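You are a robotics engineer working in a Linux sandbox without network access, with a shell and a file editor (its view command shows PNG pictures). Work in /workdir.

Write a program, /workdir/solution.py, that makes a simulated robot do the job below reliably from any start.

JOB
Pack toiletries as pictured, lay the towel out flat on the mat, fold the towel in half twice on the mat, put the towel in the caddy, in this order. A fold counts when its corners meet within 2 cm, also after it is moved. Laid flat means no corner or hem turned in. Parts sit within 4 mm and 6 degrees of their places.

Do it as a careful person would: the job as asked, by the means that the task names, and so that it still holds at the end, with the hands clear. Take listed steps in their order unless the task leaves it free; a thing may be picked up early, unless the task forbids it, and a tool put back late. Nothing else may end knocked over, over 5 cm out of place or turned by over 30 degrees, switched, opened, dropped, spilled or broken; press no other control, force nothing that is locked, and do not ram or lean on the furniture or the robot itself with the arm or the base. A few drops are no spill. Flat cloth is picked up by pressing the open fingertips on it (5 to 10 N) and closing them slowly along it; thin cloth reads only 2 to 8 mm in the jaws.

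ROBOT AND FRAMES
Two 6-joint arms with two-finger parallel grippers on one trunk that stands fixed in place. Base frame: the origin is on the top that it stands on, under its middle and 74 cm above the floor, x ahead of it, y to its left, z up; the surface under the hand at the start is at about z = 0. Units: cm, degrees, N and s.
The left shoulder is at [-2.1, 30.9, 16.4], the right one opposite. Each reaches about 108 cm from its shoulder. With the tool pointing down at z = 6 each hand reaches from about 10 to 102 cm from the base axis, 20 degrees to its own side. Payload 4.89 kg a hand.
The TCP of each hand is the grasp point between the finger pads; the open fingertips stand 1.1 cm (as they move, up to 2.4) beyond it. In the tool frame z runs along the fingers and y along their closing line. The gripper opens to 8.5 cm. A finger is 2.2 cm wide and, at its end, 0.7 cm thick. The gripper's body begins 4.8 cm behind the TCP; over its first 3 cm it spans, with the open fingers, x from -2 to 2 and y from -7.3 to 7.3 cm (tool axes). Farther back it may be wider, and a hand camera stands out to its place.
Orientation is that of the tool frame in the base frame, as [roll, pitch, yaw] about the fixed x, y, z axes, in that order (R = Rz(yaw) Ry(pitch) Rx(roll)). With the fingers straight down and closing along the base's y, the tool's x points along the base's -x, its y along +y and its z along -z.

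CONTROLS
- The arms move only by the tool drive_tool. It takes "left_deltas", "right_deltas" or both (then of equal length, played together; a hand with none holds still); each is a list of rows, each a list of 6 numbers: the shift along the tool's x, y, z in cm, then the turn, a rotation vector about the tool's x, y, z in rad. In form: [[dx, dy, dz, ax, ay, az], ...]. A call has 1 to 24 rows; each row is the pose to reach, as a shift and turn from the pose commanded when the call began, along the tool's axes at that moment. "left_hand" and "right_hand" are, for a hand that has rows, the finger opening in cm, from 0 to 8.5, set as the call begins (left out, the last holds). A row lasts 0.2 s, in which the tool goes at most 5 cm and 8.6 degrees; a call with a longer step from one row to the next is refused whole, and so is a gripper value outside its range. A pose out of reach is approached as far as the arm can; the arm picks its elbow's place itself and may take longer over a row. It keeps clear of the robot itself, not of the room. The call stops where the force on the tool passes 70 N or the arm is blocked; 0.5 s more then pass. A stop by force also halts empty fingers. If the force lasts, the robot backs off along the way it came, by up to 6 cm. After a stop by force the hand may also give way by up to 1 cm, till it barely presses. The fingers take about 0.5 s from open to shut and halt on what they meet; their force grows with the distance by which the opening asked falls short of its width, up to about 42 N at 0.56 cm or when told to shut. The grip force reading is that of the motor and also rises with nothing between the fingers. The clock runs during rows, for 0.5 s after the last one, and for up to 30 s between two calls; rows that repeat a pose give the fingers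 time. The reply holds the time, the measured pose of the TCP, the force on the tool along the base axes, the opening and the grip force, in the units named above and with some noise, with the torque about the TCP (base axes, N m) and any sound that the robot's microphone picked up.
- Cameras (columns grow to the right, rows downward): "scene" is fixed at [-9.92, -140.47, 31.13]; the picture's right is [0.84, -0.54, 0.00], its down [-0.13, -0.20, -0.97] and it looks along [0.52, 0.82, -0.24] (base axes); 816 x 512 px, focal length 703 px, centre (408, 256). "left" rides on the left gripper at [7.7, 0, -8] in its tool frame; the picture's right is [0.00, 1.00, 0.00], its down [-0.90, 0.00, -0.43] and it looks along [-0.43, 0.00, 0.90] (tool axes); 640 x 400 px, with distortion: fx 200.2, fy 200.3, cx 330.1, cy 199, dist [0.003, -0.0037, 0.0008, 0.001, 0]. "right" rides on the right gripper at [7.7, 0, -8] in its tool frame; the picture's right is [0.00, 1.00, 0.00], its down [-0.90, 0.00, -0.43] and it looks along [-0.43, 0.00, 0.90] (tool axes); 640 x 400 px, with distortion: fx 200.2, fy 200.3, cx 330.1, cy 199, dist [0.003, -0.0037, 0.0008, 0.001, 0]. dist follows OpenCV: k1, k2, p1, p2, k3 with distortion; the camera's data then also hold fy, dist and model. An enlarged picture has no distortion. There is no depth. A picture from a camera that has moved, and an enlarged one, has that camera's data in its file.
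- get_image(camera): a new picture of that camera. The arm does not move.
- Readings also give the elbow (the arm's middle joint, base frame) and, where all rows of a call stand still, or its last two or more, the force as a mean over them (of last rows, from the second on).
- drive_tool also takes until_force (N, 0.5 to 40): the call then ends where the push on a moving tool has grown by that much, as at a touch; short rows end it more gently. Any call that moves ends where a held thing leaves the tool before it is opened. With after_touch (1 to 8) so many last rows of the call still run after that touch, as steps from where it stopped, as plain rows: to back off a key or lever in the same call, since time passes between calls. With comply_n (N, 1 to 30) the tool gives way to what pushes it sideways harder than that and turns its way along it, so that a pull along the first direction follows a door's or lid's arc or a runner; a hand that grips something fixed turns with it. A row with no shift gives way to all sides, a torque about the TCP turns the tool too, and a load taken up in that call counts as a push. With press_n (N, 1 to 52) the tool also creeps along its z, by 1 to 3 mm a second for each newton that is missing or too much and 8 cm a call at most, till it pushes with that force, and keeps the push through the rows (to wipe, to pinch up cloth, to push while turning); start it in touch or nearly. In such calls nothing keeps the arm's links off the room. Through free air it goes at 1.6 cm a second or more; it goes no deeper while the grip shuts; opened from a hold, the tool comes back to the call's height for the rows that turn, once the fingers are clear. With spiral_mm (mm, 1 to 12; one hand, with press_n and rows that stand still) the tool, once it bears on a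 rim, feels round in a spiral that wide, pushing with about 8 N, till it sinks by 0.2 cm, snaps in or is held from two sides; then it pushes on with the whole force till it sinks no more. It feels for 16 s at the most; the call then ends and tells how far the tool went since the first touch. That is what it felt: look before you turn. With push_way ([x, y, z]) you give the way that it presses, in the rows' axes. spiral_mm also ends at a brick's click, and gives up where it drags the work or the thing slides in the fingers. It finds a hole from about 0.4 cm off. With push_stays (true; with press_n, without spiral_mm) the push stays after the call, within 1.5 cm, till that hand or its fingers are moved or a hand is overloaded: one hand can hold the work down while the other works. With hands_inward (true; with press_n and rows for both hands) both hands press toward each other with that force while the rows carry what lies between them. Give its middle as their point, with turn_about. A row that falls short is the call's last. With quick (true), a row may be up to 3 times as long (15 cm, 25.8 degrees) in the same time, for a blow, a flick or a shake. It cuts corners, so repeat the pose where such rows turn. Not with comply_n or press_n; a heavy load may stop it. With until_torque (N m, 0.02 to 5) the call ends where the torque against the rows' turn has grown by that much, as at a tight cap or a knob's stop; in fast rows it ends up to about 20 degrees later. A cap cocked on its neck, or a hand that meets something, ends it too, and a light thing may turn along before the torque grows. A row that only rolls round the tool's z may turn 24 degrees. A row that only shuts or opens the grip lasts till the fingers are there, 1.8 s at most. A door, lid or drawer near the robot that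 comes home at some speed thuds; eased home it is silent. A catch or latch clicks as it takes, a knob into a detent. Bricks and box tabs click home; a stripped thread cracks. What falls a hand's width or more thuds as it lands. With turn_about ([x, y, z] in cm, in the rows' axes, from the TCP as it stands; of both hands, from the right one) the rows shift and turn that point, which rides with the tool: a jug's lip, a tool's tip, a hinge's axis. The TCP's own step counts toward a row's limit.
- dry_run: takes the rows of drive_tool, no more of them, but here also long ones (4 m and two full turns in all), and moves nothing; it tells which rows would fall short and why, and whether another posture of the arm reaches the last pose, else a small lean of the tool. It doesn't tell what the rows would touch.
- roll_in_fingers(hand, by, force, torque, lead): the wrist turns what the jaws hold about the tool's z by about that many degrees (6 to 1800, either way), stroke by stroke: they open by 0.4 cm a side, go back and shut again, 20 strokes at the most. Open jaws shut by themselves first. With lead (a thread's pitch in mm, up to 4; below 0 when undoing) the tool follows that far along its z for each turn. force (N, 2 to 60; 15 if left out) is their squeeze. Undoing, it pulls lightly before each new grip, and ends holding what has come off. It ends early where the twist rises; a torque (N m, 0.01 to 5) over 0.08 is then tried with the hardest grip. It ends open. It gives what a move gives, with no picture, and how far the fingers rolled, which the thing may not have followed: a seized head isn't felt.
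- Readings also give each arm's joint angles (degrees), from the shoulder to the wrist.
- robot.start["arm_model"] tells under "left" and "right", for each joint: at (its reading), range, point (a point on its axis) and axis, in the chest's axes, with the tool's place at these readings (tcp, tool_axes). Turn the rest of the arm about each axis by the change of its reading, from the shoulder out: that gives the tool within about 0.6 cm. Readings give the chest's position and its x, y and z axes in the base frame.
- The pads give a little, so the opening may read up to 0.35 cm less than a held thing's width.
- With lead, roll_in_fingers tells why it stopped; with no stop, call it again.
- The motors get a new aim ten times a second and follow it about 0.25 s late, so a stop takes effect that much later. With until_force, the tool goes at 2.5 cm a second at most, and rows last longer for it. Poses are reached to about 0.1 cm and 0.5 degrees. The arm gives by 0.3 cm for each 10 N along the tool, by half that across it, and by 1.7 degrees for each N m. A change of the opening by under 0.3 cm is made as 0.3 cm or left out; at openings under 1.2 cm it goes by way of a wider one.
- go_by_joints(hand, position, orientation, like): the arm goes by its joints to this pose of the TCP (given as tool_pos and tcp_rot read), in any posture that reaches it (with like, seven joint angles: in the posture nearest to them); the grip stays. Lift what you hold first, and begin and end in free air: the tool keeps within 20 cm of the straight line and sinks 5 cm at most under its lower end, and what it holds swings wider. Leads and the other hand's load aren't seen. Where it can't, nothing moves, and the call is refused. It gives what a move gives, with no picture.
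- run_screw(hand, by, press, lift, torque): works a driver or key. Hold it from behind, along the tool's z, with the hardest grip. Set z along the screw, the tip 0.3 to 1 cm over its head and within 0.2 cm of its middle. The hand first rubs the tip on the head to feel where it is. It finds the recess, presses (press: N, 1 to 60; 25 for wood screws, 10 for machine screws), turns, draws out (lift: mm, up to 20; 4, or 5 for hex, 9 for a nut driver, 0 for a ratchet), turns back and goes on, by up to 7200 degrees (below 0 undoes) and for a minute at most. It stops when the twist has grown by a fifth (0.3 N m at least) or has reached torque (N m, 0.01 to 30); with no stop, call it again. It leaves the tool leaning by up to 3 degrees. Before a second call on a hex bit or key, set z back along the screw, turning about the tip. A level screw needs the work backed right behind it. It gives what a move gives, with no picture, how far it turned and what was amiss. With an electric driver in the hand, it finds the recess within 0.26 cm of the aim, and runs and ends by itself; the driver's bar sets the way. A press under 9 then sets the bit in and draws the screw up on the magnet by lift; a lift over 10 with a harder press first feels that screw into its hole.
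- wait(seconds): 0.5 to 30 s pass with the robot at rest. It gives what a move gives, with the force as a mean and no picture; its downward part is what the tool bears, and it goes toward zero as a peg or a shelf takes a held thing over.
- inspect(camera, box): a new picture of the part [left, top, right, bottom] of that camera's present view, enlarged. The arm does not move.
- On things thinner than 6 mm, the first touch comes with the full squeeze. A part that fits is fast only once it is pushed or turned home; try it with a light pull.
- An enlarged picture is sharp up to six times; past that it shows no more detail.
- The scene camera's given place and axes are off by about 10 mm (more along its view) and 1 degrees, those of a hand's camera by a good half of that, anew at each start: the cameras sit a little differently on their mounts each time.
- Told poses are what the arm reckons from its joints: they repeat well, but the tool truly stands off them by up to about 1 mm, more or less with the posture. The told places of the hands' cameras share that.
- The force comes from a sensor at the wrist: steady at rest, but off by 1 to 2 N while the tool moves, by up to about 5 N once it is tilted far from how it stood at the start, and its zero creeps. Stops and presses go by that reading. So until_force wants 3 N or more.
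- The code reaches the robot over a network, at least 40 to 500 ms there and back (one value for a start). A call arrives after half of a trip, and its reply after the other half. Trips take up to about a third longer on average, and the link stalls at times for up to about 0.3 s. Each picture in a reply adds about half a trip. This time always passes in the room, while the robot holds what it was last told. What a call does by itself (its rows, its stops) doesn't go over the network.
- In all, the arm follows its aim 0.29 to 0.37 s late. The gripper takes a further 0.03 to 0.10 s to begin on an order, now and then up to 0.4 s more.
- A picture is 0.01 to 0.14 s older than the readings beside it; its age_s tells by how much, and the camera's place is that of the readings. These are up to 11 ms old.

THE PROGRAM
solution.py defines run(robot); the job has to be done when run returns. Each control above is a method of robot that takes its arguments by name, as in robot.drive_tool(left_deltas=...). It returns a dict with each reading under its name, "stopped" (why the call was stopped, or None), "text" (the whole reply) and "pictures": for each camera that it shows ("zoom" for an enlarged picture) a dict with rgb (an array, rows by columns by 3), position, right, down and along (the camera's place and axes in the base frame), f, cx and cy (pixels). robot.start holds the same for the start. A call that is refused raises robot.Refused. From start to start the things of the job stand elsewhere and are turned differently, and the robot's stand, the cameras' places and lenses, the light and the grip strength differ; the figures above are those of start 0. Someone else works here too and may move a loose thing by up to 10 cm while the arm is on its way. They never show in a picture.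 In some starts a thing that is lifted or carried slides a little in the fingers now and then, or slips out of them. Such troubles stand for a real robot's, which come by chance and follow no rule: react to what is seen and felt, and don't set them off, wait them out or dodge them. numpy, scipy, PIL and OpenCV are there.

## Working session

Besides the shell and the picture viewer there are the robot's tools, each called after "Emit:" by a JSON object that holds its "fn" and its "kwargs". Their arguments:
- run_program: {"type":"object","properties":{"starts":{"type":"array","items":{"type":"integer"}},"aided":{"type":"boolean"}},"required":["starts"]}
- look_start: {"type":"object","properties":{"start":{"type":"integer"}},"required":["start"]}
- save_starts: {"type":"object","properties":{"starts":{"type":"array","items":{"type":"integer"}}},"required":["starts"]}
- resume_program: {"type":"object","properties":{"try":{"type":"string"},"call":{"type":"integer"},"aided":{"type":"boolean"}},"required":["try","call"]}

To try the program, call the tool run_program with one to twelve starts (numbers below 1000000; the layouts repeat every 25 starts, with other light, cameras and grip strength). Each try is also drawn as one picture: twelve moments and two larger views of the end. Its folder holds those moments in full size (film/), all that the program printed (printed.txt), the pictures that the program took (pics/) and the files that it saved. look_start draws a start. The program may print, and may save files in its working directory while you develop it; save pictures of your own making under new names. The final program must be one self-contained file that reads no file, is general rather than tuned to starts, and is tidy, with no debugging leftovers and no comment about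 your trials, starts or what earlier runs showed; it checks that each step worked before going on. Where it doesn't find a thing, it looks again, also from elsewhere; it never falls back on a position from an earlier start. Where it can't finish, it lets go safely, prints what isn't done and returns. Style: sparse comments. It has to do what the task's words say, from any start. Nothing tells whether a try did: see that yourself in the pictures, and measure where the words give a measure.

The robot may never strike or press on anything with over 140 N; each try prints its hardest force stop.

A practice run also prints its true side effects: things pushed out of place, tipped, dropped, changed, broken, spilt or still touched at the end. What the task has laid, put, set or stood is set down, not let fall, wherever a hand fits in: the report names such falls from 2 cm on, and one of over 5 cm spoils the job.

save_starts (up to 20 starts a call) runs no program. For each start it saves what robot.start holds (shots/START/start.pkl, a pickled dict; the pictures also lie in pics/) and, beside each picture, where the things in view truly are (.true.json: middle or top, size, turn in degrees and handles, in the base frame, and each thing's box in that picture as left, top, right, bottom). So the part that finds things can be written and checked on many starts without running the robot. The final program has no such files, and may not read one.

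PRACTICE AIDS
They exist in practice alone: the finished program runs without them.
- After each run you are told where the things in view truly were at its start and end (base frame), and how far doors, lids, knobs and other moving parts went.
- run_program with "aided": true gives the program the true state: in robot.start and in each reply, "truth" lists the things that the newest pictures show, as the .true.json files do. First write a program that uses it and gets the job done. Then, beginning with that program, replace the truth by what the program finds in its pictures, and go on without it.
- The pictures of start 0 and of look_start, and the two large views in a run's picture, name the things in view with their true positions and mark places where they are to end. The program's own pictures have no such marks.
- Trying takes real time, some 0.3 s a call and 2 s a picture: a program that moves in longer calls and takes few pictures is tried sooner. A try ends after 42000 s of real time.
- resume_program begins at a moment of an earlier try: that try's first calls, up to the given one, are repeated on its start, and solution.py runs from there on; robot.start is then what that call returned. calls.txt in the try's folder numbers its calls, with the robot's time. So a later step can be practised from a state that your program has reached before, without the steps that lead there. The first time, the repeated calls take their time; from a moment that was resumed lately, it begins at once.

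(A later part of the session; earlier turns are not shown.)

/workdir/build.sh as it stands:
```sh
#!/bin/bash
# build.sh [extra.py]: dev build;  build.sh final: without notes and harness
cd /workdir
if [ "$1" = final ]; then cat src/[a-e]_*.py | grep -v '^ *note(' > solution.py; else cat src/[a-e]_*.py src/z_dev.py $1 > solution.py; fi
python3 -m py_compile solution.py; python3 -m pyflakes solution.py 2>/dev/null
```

```bash
cd /workdir && cat src/b_vision.py src/e_run.py src/z_dev.py; cat s2.py; cat ed.py; cat tmp/drop.py; cat tmp/x8.py
```

```text
# ---------------------------------------------------------------- things and how they are seen

@dataclass(frozen=True)
class Colour:
    """A sector of the plane of log(R/G) and log(B/G), and the channel mix that shows its edges."""
    hue: float
    spread: float
    least: float
    mix: tuple


BLUE = Colour(146, 17, 0.28, (-1, 0, 1))
GREEN = Colour(-146, 22, 0.17, (-0.6, 1, -0.4))
PINK = Colour(24, 22, 0.1, (0.55, -1, 0.45))
PURPLE = Colour(76, 30, 0.25, (0.5, -1, 0.5))
YELLOW = Colour(-82, 14, 0.5, (0.3, 0.7, -1))
TEAL = Colour(174, 11, 0.45, (-1, 1, 0))
WOOD = Colour(-58, 16, 0.19, (1, 0, -1))
GREY = Colour(115, 40, 0.0, (-1, 0, 1))
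OVEREXPOSED = np.log(252)


@dataclass(eq=False)
class Thing:
    """A rigid thing as convex pieces; its origin is under its middle, x along its length."""
    name: str
    colour: Colour
    shape: list

    @property
    def size(self):
        return np.vstack(self.shape).max(0) * (2, 2, 1)


@dataclass(eq=False)
class Part(Thing):
    """The fingertips take it grip_height above its foot; its seat is given in the caddy's frame."""
    grip_width: float
    grip_height: float
    seat: tuple
    clicks: bool = False


CADDY = Thing("caddy", BLUE, [np.vstack([block(35, 19, 3.1, 3.1, 1.2), block(34.7, 18.7, 0.3, 0.3, 1.2)])])
MAT = Thing("mat", GREY, [block(40, 55, 0.2, 0.2, 1.5)])
DISH = Part("soap dish", GREEN, [block(8.6, 5.8, 0.75, 1.05), block(7.8, 5, 0.3, 1.65, 0.5)],
            5.2, 1.25, (12.72, 3.85, 0.4))
SOAP = Part("soap", PINK, [block(6.95, 4.15, 0.1, 2.4, 0.74, 0.74)], 4.2, 1.4, (12.72, 3.85, 0.8))
LID = Part("dish lid", GREEN, [block(8.62, 5.82, 0.1, 1.95)], 5.9, 0.85, (12.72, 3.85, 1.55), clicks=True)
BOTTLE = Part("shampoo", PURPLE, [block(4.34, 2.73, 0, 8.1, 0.57, 0.57), block(1.6, 1.6, 8, 9.1, 0.8)],
              2.8, 6.2, (12.7, -5.74, 0.4))
CAP = Part("shampoo cap", YELLOW, [block(2.54, 2.54, 0, 1.58, 1.27)], 2.6, 0.4, (12.7, -5.74, 8.8), clicks=True)
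PARTS = (DISH, SOAP, LID, BOTTLE, CAP)
LEAFLET_X = 55.0

# How far a fit may stray from its guess: shifts and turns along the thing's own axes.
ON_LEVEL = (5, 5, 0, 0, 0, 30)
UPRIGHT = (5, 5, 1, 0, 0, 30)
ANYHOW = (2, 2, 2, 15, 15, 30)
SLID_DOWN = (0.02, 0.05, 1, 0, 0, 0)


def colour_cast(log):
    """The tint that a camera gives to the white things in its picture."""
    tint = log - log[..., 1:2]
    pale = (norm(tint, axis=2) < 0.25) & (log.max(2) < OVEREXPOSED)
    return np.median(tint[pale & (log[..., 1] > np.percentile(log[pale, 1], 97) - 0.3)], axis=0)


class View:
    """One picture of a hand's camera."""

    def __init__(self, arm, picture):
        self.arm, self.rgb = arm, picture["rgb"].astype(np.float32)
        self.focal, self.centre = picture["f"], np.array([picture["cx"], picture["cy"]]) - 0.5
        self.told = frame(*picture["position"])
        self.told[:3, :3] = np.transpose([picture["right"], picture["down"], picture["along"]])
        self.log = np.log(cv2.GaussianBlur(self.rgb, (0, 0), 0.8) + 6)
        if arm.cast is None:
            arm.cast = colour_cast(self.log)
        self.log -= np.where(self.log > OVEREXPOSED, np.minimum(arm.cast, 0), arm.cast)
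        red, blue = self.log[..., 0] - self.log[..., 1], self.log[..., 2] - self.log[..., 1]
        self.hue, self.saturation = np.degrees(np.arctan2(blue, red)), np.hypot(red, blue)
        self.neutral = (self.saturation < 0.3) & (red - blue < 0.19)
        self.hand = self.silhouette(hand_shape(arm.opening), arm.pose)
        self.masks = {}

    @property
    def camera(self):
        return self.told @ self.arm.mount

    def project(self, points):
        points = apply(inv(self.camera), points)
        return self.centre + self.focal * points[..., :2] / np.maximum(points[..., 2:], 0.5)

    def ground(self, pixels, z):
        """Where the rays through these pixels meet the level z."""
        camera = self.camera
        rays = (np.asarray(pixels) - self.centre) / self.focal @ camera[:3, :2].T + camera[:3, 2]
        return spot(camera) + rays * (z - camera[2, 3]) / np.minimum(rays[..., 2:], -0.05)

    def sample(self, image, points):
        pixels = self.project(points)
        return map_coordinates(image, [pixels[..., 1], pixels[..., 0]], order=1, mode="nearest")

    def silhouette(self, shape, pose):
        mask = np.zeros(self.hue.shape, np.uint8)
        for piece in shape:
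            pixels = self.project(apply(pose, piece)).round().astype(np.int32)
            cv2.fillPoly(mask, [cv2.convexHull(pixels)], 1)
        return mask

    def mask(self, colour):
        if colour not in self.masks:
            mask = (abs(wrap(self.hue - colour.hue)) < colour.spread) & (self.saturation > colour.least)
            if colour is GREY:
                table = np.median(np.append(self.log[self.mask(WOOD) > 0, 0], 5))
                mask = self.neutral & (self.log[..., 0] < table - 0.35)
            mask &= (self.log.max(2) > 3.7) & (self.hand == 0)
            self.masks[colour] = cv2.morphologyEx(mask.astype(np.uint8), cv2.MORPH_OPEN, np.ones((3, 3)))
        return self.masks[colour]

    def covering(self, thing):
        """Where other things may be in front of this one."""
        if thing is MAT:
            return cv2.morphologyEx(1 - (self.mask(GREY) | self.mask(WOOD)), cv2.MORPH_OPEN, np.ones((9, 9)))
        return np.max([self.mask(colour) for colour in {GREEN, PURPLE, YELLOW, TEAL} - {thing.colour}], 0)

    def blobs(self, colour):
        """Contour and area of each patch of a colour; the bottle's is closed over its label."""
        mask = self.mask(colour)
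        if colour is PURPLE:
            _, labels = cv2.connectedComponents(mask)
            before_leaflet = self.ground(np.argwhere(mask)[:, ::-1], 0)[:, 0] < LEAFLET_X
            mask = mask & np.isin(labels, labels[mask > 0][before_leaflet])
            mask = cv2.morphologyEx(mask, cv2.MORPH_CLOSE, np.ones((35, 35)))
        contours, _ = cv2.findContours(mask, cv2.RETR_EXTERNAL, cv2.CHAIN_APPROX_NONE)
        return [(contour[:, 0], cv2.drawContours(np.zeros_like(self.hand), [contour], 0, 1, -1))
                for contour in contours if len(contour) > 20]

    def sighting(self, thing, pose):
        """What the picture shows of a thing that stands about at this pose."""
        expected = self.silhouette(thing.shape, pose)
        return Sighting(self, thing, [(contour, area) for contour, area in self.blobs(thing.colour)
                                      if (area & expected).sum() > 0.25 * area.sum()])

    def candidates(self, thing):
        """A rough pose and a sighting for each patch on the table that has the thing's colour and size."""
        found = []
        for blob in self.blobs(thing.colour):
            points = self.ground(blob[0], min(thing.size[2], 3))[:, :2].astype(np.float32)
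            (x, y), sides, yaw = cv2.minAreaRect(points)
            if 5 < x < LEAFLET_X and 0.4 * thing.size.min() < min(sides) and \
                    0.5 * thing.size[0] < max(sides) < 1.3 * norm(thing.size) + thing.size[2]:
                found.append((frame(x, y, 0, yaw + 90 * np.argmax(sides)), Sighting(self, thing, [blob])))
        return found


class Sighting:
    """The area and the free outline of one thing in one picture."""

    def __init__(self, view, thing, blobs):
        self.view, self.thing = view, thing
        self.area = sum((area for _, area in blobs), np.zeros_like(view.hand))
        self.hidden = view.hand | view.covering(thing)
        doubtful = cv2.dilate(self.hidden, np.ones((13, 13)), borderValue=1) | (1 - view.mask(thing.colour))
        channel = cv2.GaussianBlur(view.rgb @ np.float32(thing.colour.mix), (0, 0), 1)
        outline = [sharpened(contour, channel)[doubtful[contour[:, 1], contour[:, 0]] == 0]
                   for contour, _ in blobs]
        outline = np.vstack([np.zeros((0, 2)), *outline])
        self.outline = outline[::1 + len(outline) // 200]

    def gaps(self, pose):
        """Distances in pixels from the outline seen to that of the thing at this pose."""
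        hulls = [ConvexHull(self.view.project(apply(pose, piece))).equations for piece in self.thing.shape]
        return np.min([(self.outline @ hull[:, :2].T + hull[:, 2]).max(1) for hull in hulls], 0)

    def misfit(self, pose):
        return np.mean([*np.minimum(abs(self.gaps(pose)), 5), 5])

    def agreement(self, pose):
        expected, shown = self.view.silhouette(self.thing.shape, pose), self.hidden == 0
        return (expected & self.area)[shown].sum() / ((expected | self.area)[shown].sum() + 10)


def sharpened(contour, channel):
    """Moves each point of a contour across it to where the channel falls most steeply."""
    points = gaussian_filter1d(contour.astype(float), 1, axis=0, mode="wrap")
    outward = unit(gaussian_filter1d(points, 2.5, axis=0, order=1, mode="wrap")[:, ::-1] * (-1, 1))
    steps = np.arange(-4, 4.1, 0.25)
    probes = points[:, None] + steps[:, None] * outward[:, None]
    profiles = map_coordinates(channel, [probes[..., 1], probes[..., 0]], order=1, mode="nearest")
    fall = -gaussian_filter1d(profiles, 2, axis=1, order=1, mode="nearest")
    weights = np.maximum(fall - 0.6 * fall.max(1, keepdims=True), 0) + 1e-9
    return points + outward * (weights @ steps / weights.sum(1))[:, None]


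def solve(gaps, freedom):
    """The values, each within about its freedom, that close the gaps; stray gaps count little."""
    spread = np.diag(freedom)[np.flatnonzero(freedom)]
    shares = np.zeros(len(spread))
    for scale in (16, 8, 8, 4, 4, 2, 2, 1, 0.6, 0.6):
        now = gaps(shares @ spread)
        slopes = np.array([(gaps(shares @ spread + 1e-3 * step) - now) / 1e-3 for step in spread])
        weighted = slopes / (4 + 4 * (now / scale) ** 2)
        change = np.linalg.solve(weighted @ slopes.T + np.eye(len(spread)), weighted @ now + shares)
        shares -= change / max(1, abs(change).max())
    return shares @ spread


def fit(sightings, guess, freedom):
    def gaps(values):
        return np.concatenate([sighting.gaps(guess @ offset(values)) for sighting in sightings])

    return guess @ offset(solve(gaps, freedom))


def calibrate(arm, views, poses):
    """Finds how the camera sits on the hand from several views of the same things.

    Returns the things' poses and the gap, in pixels, that is left in the worst view.
    """
    sightings = [view.sighting(thing, pose) for view in views for thing, pose in poses.items()]
    sightings = [s for s in sightings if len(s.outline) > 20]
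    found = {}

    def gaps(values):
        arm.mount = offset(values)
        for k, thing in enumerate(poses, 1):
            found[thing] = poses[thing] @ offset(values[6 * k:])
        return np.concatenate([[0], *(s.gaps(found[s.thing]) for s in sightings)])

    gaps(solve(gaps, (0.7,) * 6 + ON_LEVEL * len(poses)))
    left = [[abs(s.gaps(found[s.thing])) for s in sightings if s.view is view] for view in views]
    return found, max(np.median(np.concatenate(each or [[np.inf]])) for each in left)


# ---------------------------------------------------------------- the job

def withdraw(arm):
    """Sets down what the hand may still hold and takes the hand clear."""
    if arm.is_holding():
        arm.put_down()
    arm.rise(max(1, 28 - arm.pose[2, 3]), step=2)


def run(robot):
    rig = Rig(robot)
    packer = Packer(rig.right)
    to_do = "packing the toiletries; laying out, folding and stowing the towel"
    try:
        rig.drive({arm: arm.path(tool(*arm.pose[:2, 3], 38)) for arm in (rig.left, rig.right)})
        rig.left.travel(tool(36, 55, 40))
        packer.run()
        note("STAGE packed")
        to_do = "laying out, folding and stowing the towel"
        Folder(rig, packer).run()
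        to_do = "packing the toiletries"
        packer.check()
    except (Unfinished, robot.Refused) as reason:
        note("UNFINISHED", reason)
        print(f"Not done: {to_do} ({reason}).")
    for arm in (rig.right, rig.left):
        withdraw(arm)


# ================================================================ dev harness
import pickle, sys, traceback
np.set_printoptions(precision=2, suppress=True, linewidth=250)
_log = open('log.txt', 'w')
def _fmt(a):
    if isinstance(a, np.ndarray) and a.shape == (4, 4): return f'{np.r_[spot(a), heading(a)]}'
    if isinstance(a, (float, np.floating)): return f'{a:.2f}'
    return str(a).replace('\n', '')
def note(*a): print('  #', *map(_fmt, a), file=_log, flush=True)
def where(): return [f'{f.name}:{f.line[:50]}' for f in traceback.extract_tb(sys.exc_info()[2]) if f.name != 'expect'][-1]
_WATCH = ('caddy', 'soap dish', 'pink soap', 'soap dish lid', 'travel shampoo', 'shampoo cap', 'towel', 'white toiletry tray', 'caddy leaflet', 'mosquito trap', 'emergency lantern', 'charging chart')
class _Spy:
    def __init__(s, robot): s._r = robot; s.start = robot.start; s.Refused = robot.Refused; s.n = 0; s.T = {}; s.truth = robot.start.get('truth'); s.all = {}
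    def __getattr__(s, name):
        f = getattr(s._r, name)
        def call(**kw):
            rep = f(**kw); s.n += 1; s.last = rep
            who = [fr.name for fr in traceback.extract_stack()[:-1] if fr.name not in ('drive', 'move', 'stay', 'travel', '_look', 'look', '<listcomp>', '<dictcomp>')][-1]
            if name == 'drive_tool':
                for h in ('left', 'right'):
                    if h + '_deltas' in kw:
                        o = {k: round(v, 1) for k, v in kw.items() if isinstance(v, (int, float))}
                        snd = [l for l in rep['text'].split('\n') if not l.startswith(('left_', 'right_', 'time_s', 'chest', 'stopped in', 'left joints', 'right joints', 'truth', 'head pan', 'stops so far'))]
                        print(f"{s.n} {who} {h[0]} t={rep['time_s']} p={rep[h+'_tool_pos']} r={rep[h+'_tcp_rot']} F={rep[h+'_contact_force']} o={rep[h+'_opening']} g={rep[h+'_grip_force']} {o or ''} {'STOP ' + rep['stopped'].replace('the force on the tool changed by as much as was asked; the', 'touch' + ' ' * 200)[11:150].strip() if rep['stopped'] else ''} {snd or ''}", file=_log, flush=True)
            if rep.get('truth'):
                s.truth = rep['truth']
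                for t in s.truth:
                    if t['name'] in _WATCH and 'centre' in t:
                        s.all[t['name']] = t
                        v = np.r_[t['centre'], t['yaw'] / 10, t['tilt'] / 10] if 'yaw' in t else np.r_[np.ravel(t['own_corners']), t['top_z']] / 3
                        if t['name'] not in s.T or abs(v - s.T[t['name']]).max() > .05:
                            s.T[t['name']] = v
                            print('      =', t['name'], *((t['centre'], t['yaw'], t['tilt']) if 'yaw' in t else (t['own_corners'], t['top_z'], t['lies_open'])), file=_log, flush=True)
            s.who = who
            return rep
        return call
_plain_look = Arm.look
def _look(self, *a, **k):
    v = _plain_look(self, *a, **k); s = self.rig.robot
    name = f'w{s.n:03d}_{s.who}_{self.name[0]}'
    print(name, file=_log, flush=True)
    pickle.dump(dict(pic=s.last['pictures']['zoom'], truth=list(s.all.values()), mount=self.mount, st={k: x for k, x in self.rig.readings.items() if k not in ('pictures', 'truth')}), open(name + '.pkl', 'wb'))
    return v
Arm.look = _look
_plain_run = run
def run(robot):
    global SPY
    SPY = _Spy(robot)
    try: (globals().get('dev_run') or _plain_run)(SPY)
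    except Exception:
        print(traceback.format_exc(), file=_log, flush=True); raise
def REL(tag, F):
    if 'towel' not in SPY.all: return ''
    c = np.array(SPY.all['towel']['own_corners']); e = apply(inv(F), c)
    print('  # REL', tag, ''.join('(%.1f %.1f)' % tuple(v) for v in (e - e[1])[[0, 2, 3], :2]), '=%.1f' % max(norm((a - b)[:2]) for a in c for b in c), 'c1', e[1].round(1), 'z0', c[0, 2], 'top', SPY.all['towel']['top_z'], file=_log, flush=True); return ''
_fails = [0]
def FAIL(): _fails[0] -= 1; return _fails[0] >= 0
# s2.py RUN: offsets (c0)(c2)(c3) from c1 in the towel's own axes (x toward fold-1 crease, y toward fold-2 crease)
import sys,glob,re,ast,numpy as np
f=lambda v:'(%.1f %.1f)'%tuple(v[:2])
def rot(e,a): a=np.radians(a); return e[:,:2]@np.array([[np.cos(a),-np.sin(a)],[np.sin(a),np.cos(a)]])
for d in sorted(glob.glob('runs/%s_*'%sys.argv[1]),key=lambda s:int(s.split('start')[1].split('_')[0])):
    out=[d.split('start')[1]+':']; prev=None; c=None; cad=None
    for l in open(d+'/log.txt'):
        m=re.match(r'(\d+) ',l)
        if m: n=m.group(1)
        if l.startswith('      = towel'): c=np.array(ast.literal_eval(l[l.index('[['):l.index(']]')+2])); top=l[l.index(']]')+2:].split()[0]
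        if l.startswith('      = caddy ['): cad=ast.literal_eval(l[l.index('['):l.index(']')+1])
        s=None
        if c is not None:
            if '# STAGE once' in l: s=f'once {f(c[3]-c[0])}{f(c[2]-c[1])}'
            m=re.search('# STAGE (twice|stowed)',l)
            if m:
                e=rot(c-c[1],dict(twice=0,stowed=-90)[m.group(1)])
                s=('twice' if 'twice' in l else 'END')+f' {f(e[0])}{f(e[2])}{f(e[3])} ={max(np.linalg.norm((a-b)[:2]) for a in c for b in c):.1f} t{top}'
                if 'stowed' in l: s+=' c1'+f(c[1]-cad)
        elif re.search('STAGE (once|twice|stowed)',l): s=l.split()[2]
        if '# STAGE flat' in l: out.append('f')
        if s and s!=prev: out.append(f'@{n} '+s); prev=s
        elif s: out.append('.')
        if re.search(r'^\d+ pinch',l) and "'press_n'" in l: out.append('p'+re.search(r' o=(\S+)',l).group(1))
        if 'STAGE scooped' in l: out.append('s'+l.split()[3])
        if 'SETBACK' in l: out.append(f'SB@{n}:'+l.split()[2].split(':')[0])
        if 'UNFINISHED' in l or 'Error' in l: out.append(l.strip()[:70])
        if 'STOP' in l and 'touch' not in l: out.append(f'STOP@{n}')
        if 'out of reach' in l: out.append(f'REACH@{n}')
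        if '# TAG' in l: out.append(l.split('TAG')[1].strip())
    print(*out)
A,V,P,T,R=['/workdir/src/'+n+'.py' for n in ('a_core','b_vision','c_pack','d_towel','e_run')]
def sub(path, a, b):
    s=open(path).read(); assert s.count(a)==1,(path,a,s.count(a)); open(path,'w').write(s.replace(a,b))
def between(path, a, b, new):
    s=open(path).read(); i=s.index(a); j=s.index(b,i) if b else len(s); open(path,'w').write(s[:i]+new+s[j:])
_place = Packer.place
_dropped = set()
def _drop(self, part, held):
    if part in _dropped: return _place(self, part, held)
    _dropped.add(part)
    rng = np.random.default_rng(int(abs(self.arm.mount[0, 3]) * 1e5) + len(_dropped))
    if part in (BOTTLE, CAP) and rng.random() < 0.5: return _place(self, part, held)
    arm = self.arm
    above = max(self.CARRY_HEIGHT, part.seat[2] + 2.2) - part.seat[2]
    self.carry(part, held, self.caddy @ frame(2.7, 2, self.CARRY_HEIGHT, -90), self.CARRY_HEIGHT)
    self.follow_caddy(arm.look())
    goal = self.seat(part) @ inv(held)
    expect(arm.move(at_height(arm.pose, goal[2, 3] + above), shifted(goal, z=above), step=1.6))
    h = rng.uniform(2, above) if part is not CAP else 1.3; d = rng.normal(0, {CAP: 0.03, BOTTLE: 0.2}.get(part, 0.6), 2)
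    arm.move(shifted(goal, *d, h), step=0.5, until_force=5)
    note('TAG', f'[{part.name} h{h:.1f}]')
    arm.stay(opening=part.grip_width + 0.8)
    raise Setback
Packer.place = _drop
Folder.stow = lambda self: True
Packer.check = lambda self: None
def dev_run(robot):
    rig = Rig(robot)
    rig.drive({arm: arm.path(tool(*arm.pose[:2, 3], 38)) for arm in (rig.left, rig.right)})
    rig.left.travel(tool(36, 55, 40))
    p = Packer(rig.right); p.find_caddy()
    f = Folder(rig, p); f.stow = lambda: True
    try: f.run()
    except Unfinished as e: note('material UNFINISHED', e)
```

```bash
cd /workdir && ./build.sh final && wc -l solution.py && grep -n "note\|REL\|where()" solution.py; cat tmp/history.txt | tail -30 | cut -c1-260
```

```text
37: f f p0.65 p0.48 @61 once (-0.9 -1.6)(0.2 -1.1) p1.15 @85 twice (0.1 -0.1)(0.2 -1.2)(0.0 -1.3) =1.3 t3.7
38: f f p0.59 p0.43 @59 once (-0.4 -1.3)(0.2 -0.6) p1.29 @83 twice (-0.5 0.3)(0.2 -0.6)(0.3 -0.7) =1.3 t3.8
41: f f p0.65 p0.65 @58 once (-0.6 -1.3)(0.1 -1.2) p1.03 @82 twice (1.2 -0.7)(0.2 -1.2)(1.5 -1.5) =2.1 t3.3
42: f f p0.45 p0.45 @59 once (-0.2 -0.8)(-0.3 -0.1) p1.25 @83 twice (-0.9 0.7)(-0.3 -0.2)(-0.1 -0.5) =1.4 t3.6
44: f f p0.44 p0.48 @60 once (-1.4 -1.6)(-0.3 -0.5) p1.2 @84 twice (1.3 -0.1)(-0.3 -0.6)(0.3 -1.0) =1.7 t3.4
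54: f f p0.64 p0.72 @61 once (-1.0 -1.3)(-0.3 -0.8) p0.93 @85 twice (-1.2 0.5)(-0.4 -0.7)(-1.3 -0.7) =1.5 t2.9
63: f f p0.43 p0.43 @59 once (-0.7 -1.5)(0.0 -1.0) p1.15 @83 twice (-0.4 0.0)(0.0 -1.1)(-0.1 -0.9) =1.2 t3.2
64: f f p0.44 p0.44 @56 once (-0.7 -1.3)(-0.4 -0.5) p1.17 @80 twice (-0.9 0.5)(-0.4 -0.5)(-0.7 -0.6) =1.1 t3.3
67: f f p0.41 p0.41 @59 once (-0.2 -1.0)(-0.1 -0.3) p0.89 @83 twice (-0.3 0.4)(-0.1 -0.3)(0.4 -0.5) =1.1 t3.5
69: f f p0.44 p0.48 @60 once (-0.3 -0.7)(-0.3 -0.2) p0.85 @82 twice (-0.3 0.1)(-0.2 -0.2)(0.3 -0.8) =1.1 t3.2
30: [soap dish h4.1] SB@25:_drop [soap h1.6] SB@46:_drop [dish lid h1.6] SB@68:_drop [shampoo cap h2.1] SB@112:_drop SB@124:grip SB@136:grip SB@148:grip SB@160:grip SB@172:grip SB@184:grip SB@196:grip SB@208:grip SB@220:grip SB@232:grip SB@244:grip SB@256:pack
33: [soap dish h1.2] SB@25:_drop [soap h1.4] SB@46:_drop [dish lid h1.7] SB@68:_drop [shampoo h1.6] SB@94:_drop [shampoo cap h1.5] SB@115:_drop # UNFINISHED the shampoo cap was not found
37: [soap dish h1.3] SB@25:_drop [soap h2.5] SB@47:_drop [dish lid h2.1] SB@69:_drop f f p0.6 p0.48 @169 once (-0.5 -1.2)(0.1 -0.5) p1.24 @188 twice (-0.4 0.5)(0.1 -0.5)(0.1 -0.9) =1.5 t3.3
38: [soap dish h3.8] SB@25:_drop [soap h1.8] SB@46:_drop SB@59:pick [dish lid h1.4] SB@76:_drop [shampoo h1.4] SB@102:_drop f f p0.47 p0.39 @175 once (-0.6 -1.8)(0.3 -1.2) p1.13 @194 twice (-0.7 0.3)(0.2 -1.2)(-0.1 -1.2) =1.7 t3.5
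41: [soap dish h3.9] SB@25:_drop [soap h1.3] SB@46:_drop SB@59:pick [dish lid h2.7] SB@76:_drop [shampoo h2.5] SB@102:_drop [shampoo cap h1.3] SB@123:_drop # UNFINISHED the shampoo cap was not found
42: [soap dish h2.3] SB@25:_drop [soap h2.4] SB@46:_drop [dish lid h1.7] SB@68:_drop [shampoo h1.4] SB@106:_drop f f p0.45 p0.58 @187 once (-0.2 -0.9)(-0.7 0.1) p1.15 @204 twice (-0.5 0.3)(-0.8 0.0)(0.2 -0.4) =1.1 t3.7
44: [soap dish h2.1] SB@26:_drop [soap h3.6] SB@48:_drop [dish lid h1.2] SB@70:_drop STOP@93 SB@93:carry STOP@103 SB@105:pack SB@117:pack SB@129:pack STOP@162 SB@162:place f f p0.44 p0.48 @234 once (-0.2 -1.1)(-0.2 -0.5) p1.16 @253 twice (-0.3 0.2)(-0.2 -0.5)(
54: [soap dish h3.7] SB@25:_drop [soap h3.1] SB@46:_drop [dish lid h2.1] SB@68:_drop SB@81:press_home SB@94:press_home SB@107:press_home SB@120:press_home SB@133:press_home SB@146:press_home SB@159:press_home SB@172:press_home SB@185:press_home SB@198:press_ho
59: STOP@23 SB@23:_drop SB@35:pack SB@47:pack SB@59:pack SB@71:pack SB@83:pack SB@95:pack SB@107:pack SB@119:pack SB@131:pack SB@143:pack SB@155:pack SB@167:pack SB@179:pack STOP@188 SB@188:carry STOP@200 SB@200:grip # UNFINISHED the soap dish would not go int
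64: [soap dish h4.1] SB@25:_drop SB@39:grip SB@51:pack SB@63:pack SB@74:grip SB@85:grip SB@96:grip SB@107:grip SB@118:grip SB@129:grip SB@140:grip SB@151:grip SB@162:grip SB@173:grip SB@184:grip SB@195:grip # UNFINISHED the soap dish would not go into its plac
67: [soap dish h1.6] SB@25:_drop [soap h2.1] SB@46:_drop [dish lid h1.6] SB@68:_drop [shampoo cap h1.8] SB@112:_drop # UNFINISHED the shampoo cap was not found
69: [soap dish h3.4] SB@26:_drop [soap h3.7] SB@48:_drop [dish lid h2.1] SB@70:_drop [shampoo cap h1.4] SB@115:_drop # UNFINISHED the shampoo cap was not found
30: [soap dish h3.7] SB@25:_drop [soap h2.6] SB@42:_drop SB@53:pack [dish lid h2.9] SB@71:_drop SB@82:pack [shampoo cap h1.3] SB@122:_drop # UNFINISHED the shampoo cap was not found
33: [soap dish h3.5] SB@25:_drop [soap h3.8] SB@42:_drop [dish lid h2.5] SB@60:_drop SB@71:pack SB@82:pack SB@101:pack SB@120:pack SB@139:pack SB@158:pack SB@177:pack SB@196:pack [shampoo cap h1.3] SB@237:_drop f f p0.45 p0.45 @292 once (0.0 -1.0)(-0.1 -0.4) p
41: [soap dish h2.6] SB@25:_drop SB@36:pack [soap h2.8] SB@53:_drop [dish lid h2.8] SB@71:_drop SB@82:pack SB@93:pack [shampoo h2.7] SB@117:_drop [shampoo cap h1.3] SB@134:_drop f f p0.65 p0.65 @189 once (-0.4 -1.6)(0.2 -0.7) p1.1 @208 twice (0.1 0.4)(0.1 -0.8
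44: [soap dish h2.8] SB@26:_drop SB@37:pack [soap h3.3] SB@55:_drop SB@70:grip SB@85:grip SB@96:grip SB@111:pack SB@125:pack SB@142:grip [dish lid h2.4] SB@178:_drop SB@189:pack [shampoo cap h1.3] SB@230:_drop f f p0.44 p0.48 @287 once (0.0 -0.9)(-0.3 -0.4) p1
54: [soap dish h3.6] SB@25:_drop [soap h3.1] SB@42:_drop SB@53:pack SB@64:pack SB@75:pack SB@86:pack SB@97:pack [dish lid h2.8] SB@115:_drop SB@126:pack f f p0.61 p0.41 @224 once (-1.0 -2.1)(0.2 -1.2) p1.04 @243 twice (0.0 -0.1)(0.2 -1.2)(-0.2 -1.1) =1.2 t3.6
59: [soap dish h2.6] SB@25:_drop [soap h2.6] SB@42:_drop [dish lid h2.5] SB@60:_drop SB@71:pack [shampoo h2.2] SB@95:_drop f f f f p0.43 p0.43 @186 once (0.4 -1.0)(-0.2 -0.4) p1.09 @203 twice (-0.6 0.5)(-0.1 -0.4)(0.3 -0.8) =1.6 t3.8
64: [soap dish h3.9] SB@25:_drop SB@36:pack [soap h3.8] SB@53:_drop [dish lid h2.1] SB@71:_drop SB@82:pack [shampoo h2.4] SB@104:_drop [shampoo cap h1.3] SB@121:_drop f f p0.44 p0.44 @174 once (-0.3 -0.9)(-0.4 -0.1) p0.73 @193 twice (-0.3 0.4)(-0.4 -0.2)(0.2 -
67: [soap dish h2.7] SB@25:_drop SB@36:pack [soap h3.4] SB@53:_drop [dish lid h2.9] SB@71:_drop [shampoo h2.8] SB@93:_drop f f p0.41 p0.41 @168 once (-0.1 -0.8)(-0.2 -0.2) p0.92 @189 twice (-0.6 0.3)(-0.1 -0.3)(0.2 -0.8) =1.4 t3.6
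```

Emit:
{"fn": "run_program", "kwargs": {"starts": [201,203,208,219]}}

```text
start 201: the program ran to its end; ended at 475 s after 227 calls; force stops 0; side effects: none; picture: runs/104_start201/film.png
truly, at the start (base frame, cm): caddy middle [33.5, -93.0, 1.6], turned -91.0 degrees; soap dish middle [27.1, -69.8, 1.3], turned -86.0 degrees; pink soap middle [35.5, -69.3, 1.6], turned -81.0 degrees; travel shampoo middle [42.0, -77.0, 5.1], turned 4.0 degrees; soap dish lid middle [43.8, -68.8, 1.5], turned -86.0 degrees; shampoo cap middle [31.0, -77.7, 1.3], turned 94.0 degrees; towel middle [33.3, -21.4, 0.4], its own corners [[19.5, 1.7, 0.7], [19.1, -42.4, 0.4], [46.7, -43.8, 0.4], [46.9, -0.2, 0.3]], 100% lying open; mat top [38.5, -33.0, 0.2], turned -90.0 degrees; caddy top [28.8, -92.9, 0.4], turned -91.0 degrees; mosquito trap middle [47.0, 4.5, 6.8], turned -90.0 degrees; emergency lantern middle [47.3, 16.4, 7.5], turned -90.0 degrees; green lead middle [32.0, 13.8, 0.2]; wifi router middle [48.1, 27.8, 7.3], turned -90.0 degrees; yellow lead middle [22.5, 10.3, 0.2]; white toiletry tray middle [35.7, -71.8, 0.6], turned -86.0 degrees; green small plug middle [34.2, 28.5, 0.5], turned 0.0 degrees
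truly, at the end (base frame, cm): caddy middle [33.7, -93.1, 1.6], turned -92.0 degrees; soap dish middle [46.5, -89.6, 1.3], turned -91.0 degrees; travel shampoo middle [46.3, -99.2, 5.1], turned -91.0 degrees; soap dish lid middle [46.5, -89.7, 2.7], turned -92.0 degrees; shampoo cap middle [46.3, -99.2, 9.5], turned 94.0 degrees; towel middle [29.1, -93.2, 1.6], its own corners [[19.8, -85.7, 2.4], [19.3, -86.8, 0.7], [19.0, -86.5, 1.3], [18.9, -86.3, 1.9]], 28% lying open; mat top [38.5, -33.0, 0.2], turned -90.0 degrees; caddy top [29.0, -93.0, 0.4], turned -92.0 degrees; charging chart middle [63.9, 39.0, 18.7], turned -90.0 degrees; caddy leaflet middle [63.8, -81.8, 13.3], turned -92.0 degrees; wifi router middle [48.1, 27.8, 7.3], turned -90.0 degrees; green small plug middle [34.2, 28.5, 0.5], turned 0.0 degrees; green wide plug middle [29.8, 28.7, 0.5], turned 0.0 degrees; yellow small plug middle [24.7, 24.2, 0.6], turned 0.0 degrees; emergency lantern middle [47.3, 16.4, 7.5], turned -90.0 degrees; yellow wide plug middle [20.3, 24.2, 0.5], turned 0.0 degrees

start 203: the program ran to its end; ended at 449 s after 231 calls; force stops 0; side effects: none; picture: runs/104_start203/film.png
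truly, at the start (base frame, cm): caddy middle [36.1, -41.2, 1.6], turned -90.0 degrees; soap dish middle [32.0, -18.7, 1.3], turned -90.0 degrees; pink soap middle [40.5, -18.7, 1.6], turned -85.0 degrees; travel shampoo middle [46.5, -26.8, 5.1], turned 0.0 degrees; soap dish lid middle [48.8, -18.7, 1.5], turned -90.0 degrees; shampoo cap middle [35.5, -26.8, 1.3], turned 90.0 degrees; towel middle [37.9, 29.8, 0.4], its own corners [[21.7, 51.1, 1.0], [26.3, 7.3, 0.4], [53.8, 9.3, 0.4], [48.1, 50.4, 0.3]], 100% lying open; mat top [38.5, 17.0, 0.2], turned -90.0 degrees; caddy top [31.4, -41.2, 0.4], turned -90.0 degrees; caddy leaflet middle [64.6, -32.0, 13.3], turned -90.0 degrees; white toiletry tray middle [40.5, -21.2, 0.6], turned -90.0 degrees; mosquito trap middle [46.6, 55.4, 6.9], turned -94.0 degrees
truly, at the end (base frame, cm): caddy middle [36.3, -41.2, 1.6], turned -90.0 degrees; soap dish middle [49.0, -37.1, 1.3], turned -89.0 degrees; pink soap middle [48.9, -37.2, 2.0], turned -90.0 degrees; travel shampoo middle [49.0, -46.7, 5.1], turned -89.0 degrees; soap dish lid middle [49.0, -37.1, 2.6], turned -89.0 degrees; shampoo cap middle [49.0, -46.7, 9.5], turned 91.0 degrees; towel middle [31.9, -41.3, 1.6], its own corners [[21.9, -34.6, 2.5], [22.2, -34.8, 0.7], [22.0, -34.4, 1.3], [21.2, -34.9, 1.7]], 26% lying open; mat top [38.5, 17.0, 0.2], turned -90.0 degrees; caddy top [31.6, -41.2, 0.4], turned -90.0 degrees; emergency lantern middle [47.3, 66.4, 7.5], turned -90.0 degrees; caddy leaflet middle [64.6, -32.0, 13.3], turned -90.0 degrees; mosquito trap middle [46.6, 55.2, 6.8], turned -94.0 degrees; wifi router middle [48.1, 77.8, 7.3], turned -90.0 degrees; green lead middle [32.0, 63.8, 0.2]; green small plug middle [34.2, 78.5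, 0.5], turned 0.0 degrees; yellow lead middle [22.5, 60.3, 0.2]

start 208: the program ran to its end; ended at 425 s after 220 calls; force stops 0; side effects: none; picture: runs/104_start208/film.png
truly, at the start (base frame, cm): caddy middle [31.1, -61.9, 1.6], turned -94.0 degrees; soap dish middle [31.5, -38.5, 1.3], turned -90.0 degrees; pink soap middle [40.0, -38.5, 1.6], turned -85.0 degrees; travel shampoo middle [46.0, -46.6, 5.1], turned 0.0 degrees; soap dish lid middle [48.3, -38.5, 1.5], turned -90.0 degrees; shampoo cap middle [35.0, -46.6, 1.3], turned 90.0 degrees; towel middle [37.8, 10.8, 0.5], its own corners [[23.0, 33.2, 1.0], [25.0, -10.7, 0.4], [52.3, -10.6, 0.4], [48.9, 29.9, 1.5]], 99% lying open; mat top [38.5, -3.0, 0.2], turned -90.0 degrees; caddy top [26.4, -61.5, 0.4], turned -94.0 degrees; white toiletry tray middle [40.0, -41.0, 0.6], turned -90.0 degrees; caddy leaflet middle [64.6, -52.0, 13.3], turned -90.0 degrees; mosquito trap middle [47.0, 34.5, 6.8], turned -90.0 degrees
truly, at the end (base frame, cm): caddy middle [31.1, -61.9, 1.6], turned -94.0 degrees; soap dish middle [44.2, -59.1, 1.3], turned -94.0 degrees; pink soap middle [44.1, -59.1, 2.0], turned -95.0 degrees; travel shampoo middle [43.4, -68.7, 5.1], turned -94.0 degrees; soap dish lid middle [44.2, -59.1, 2.6], turned -94.0 degrees; shampoo cap middle [43.4, -68.7, 9.5], turned 85.0 degrees; towel middle [26.6, -62.3, 1.7], its own corners [[17.6, -54.5, 2.5], [17.7, -54.8, 0.7], [17.5, -54.7, 1.4], [16.4, -55.1, 2.0]], 26% lying open; mat top [38.5, -3.0, 0.2], turned -90.0 degrees; caddy top [26.5, -61.6, 0.4], turned -94.0 degrees; emergency lantern middle [47.3, 46.4, 7.5], turned -90.0 degrees; wifi router middle [48.1, 57.8, 7.3], turned -90.0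 degrees; mosquito trap middle [47.0, 34.5, 6.8], turned -90.0 degrees; green lead middle [32.0, 43.8, 0.2]; green small plug middle [34.2, 58.5, 0.5], turned 0.0 degrees; yellow lead middle [22.5, 40.3, 0.2]; caddy leaflet middle [64.6, -52.0, 13.3], turned -90.0 degrees
truly, parts that move: light switch rocker turns from -7 (shut) to 7 (open) degrees: 7 at the start, 7 to 7 on the way, 7 at the end

start 219: the program ran to its end; ended at 466 s after 223 calls; force stops 0; side effects: none; picture: runs/104_start219/film.png
truly, at the start (base frame, cm): caddy middle [36.5, -37.1, 1.6], turned -92.0 degrees; soap dish middle [22.2, -14.2, 1.3], turned -87.0 degrees; pink soap middle [30.7, -13.8, 1.6], turned -82.0 degrees; travel shampoo middle [37.1, -21.6, 5.1], turned 3.0 degrees; soap dish lid middle [39.0, -13.4, 1.5], turned -87.0 degrees; shampoo cap middle [26.1, -22.1, 1.3], turned 93.0 degrees; towel middle [37.0, 34.7, 0.5], its own corners [[17.9, 53.5, 0.3], [27.9, 11.3, 0.4], [54.9, 16.2, 0.4], [44.6, 54.8, 2.0]], 100% lying open; mat top [38.5, 22.0, 0.2], turned -90.0 degrees; caddy top [31.8, -36.9, 0.4], turned -92.0 degrees; caddy leaflet middle [64.6, -27.0, 13.3], turned -90.0 degrees; mosquito trap middle [47.0, 59.5, 6.8], turned -90.0 degrees; white toiletry tray middle [30.8, -16.3, 0.6], turned -87.0 degrees
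truly, at the end (base frame, cm): caddy middle [36.5, -37.1, 1.6], turned -92.0 degrees; soap dish middle [49.3, -33.9, 1.3], turned -93.0 degrees; travel shampoo middle [49.0, -43.5, 5.1], turned -92.0 degrees; soap dish lid middle [49.3, -33.9, 2.6], turned -93.0 degrees; shampoo cap middle [49.0, -43.5, 9.5], turned 91.0 degrees; towel middle [31.6, -36.7, 1.7], its own corners [[21.8, -29.6, 2.3], [22.3, -29.3, 0.7], [22.0, -28.6, 1.4], [21.2, -30.2, 1.9]], 26% lying open; mat top [38.5, 22.0, 0.2], turned -90.0 degrees; caddy top [31.8, -36.9, 0.4], turned -92.0 degrees; emergency lantern middle [47.3, 71.4, 7.5], turned -90.0 degrees; mosquito trap middle [47.0, 59.5, 6.8], turned -90.0 degrees; wifi router middle [48.1, 82.8, 7.3], turned -90.0 degrees; caddy leaflet middle [64.6, -27.0, 13.3], turned -90.0 degrees; green lead middle [32.0, 68.8, 0.2]; yellow lead middle [22.5, 65.3, 0.2]; charging chart middle [63.9, 94.0, 18.7], turned -90.0 degrees
```

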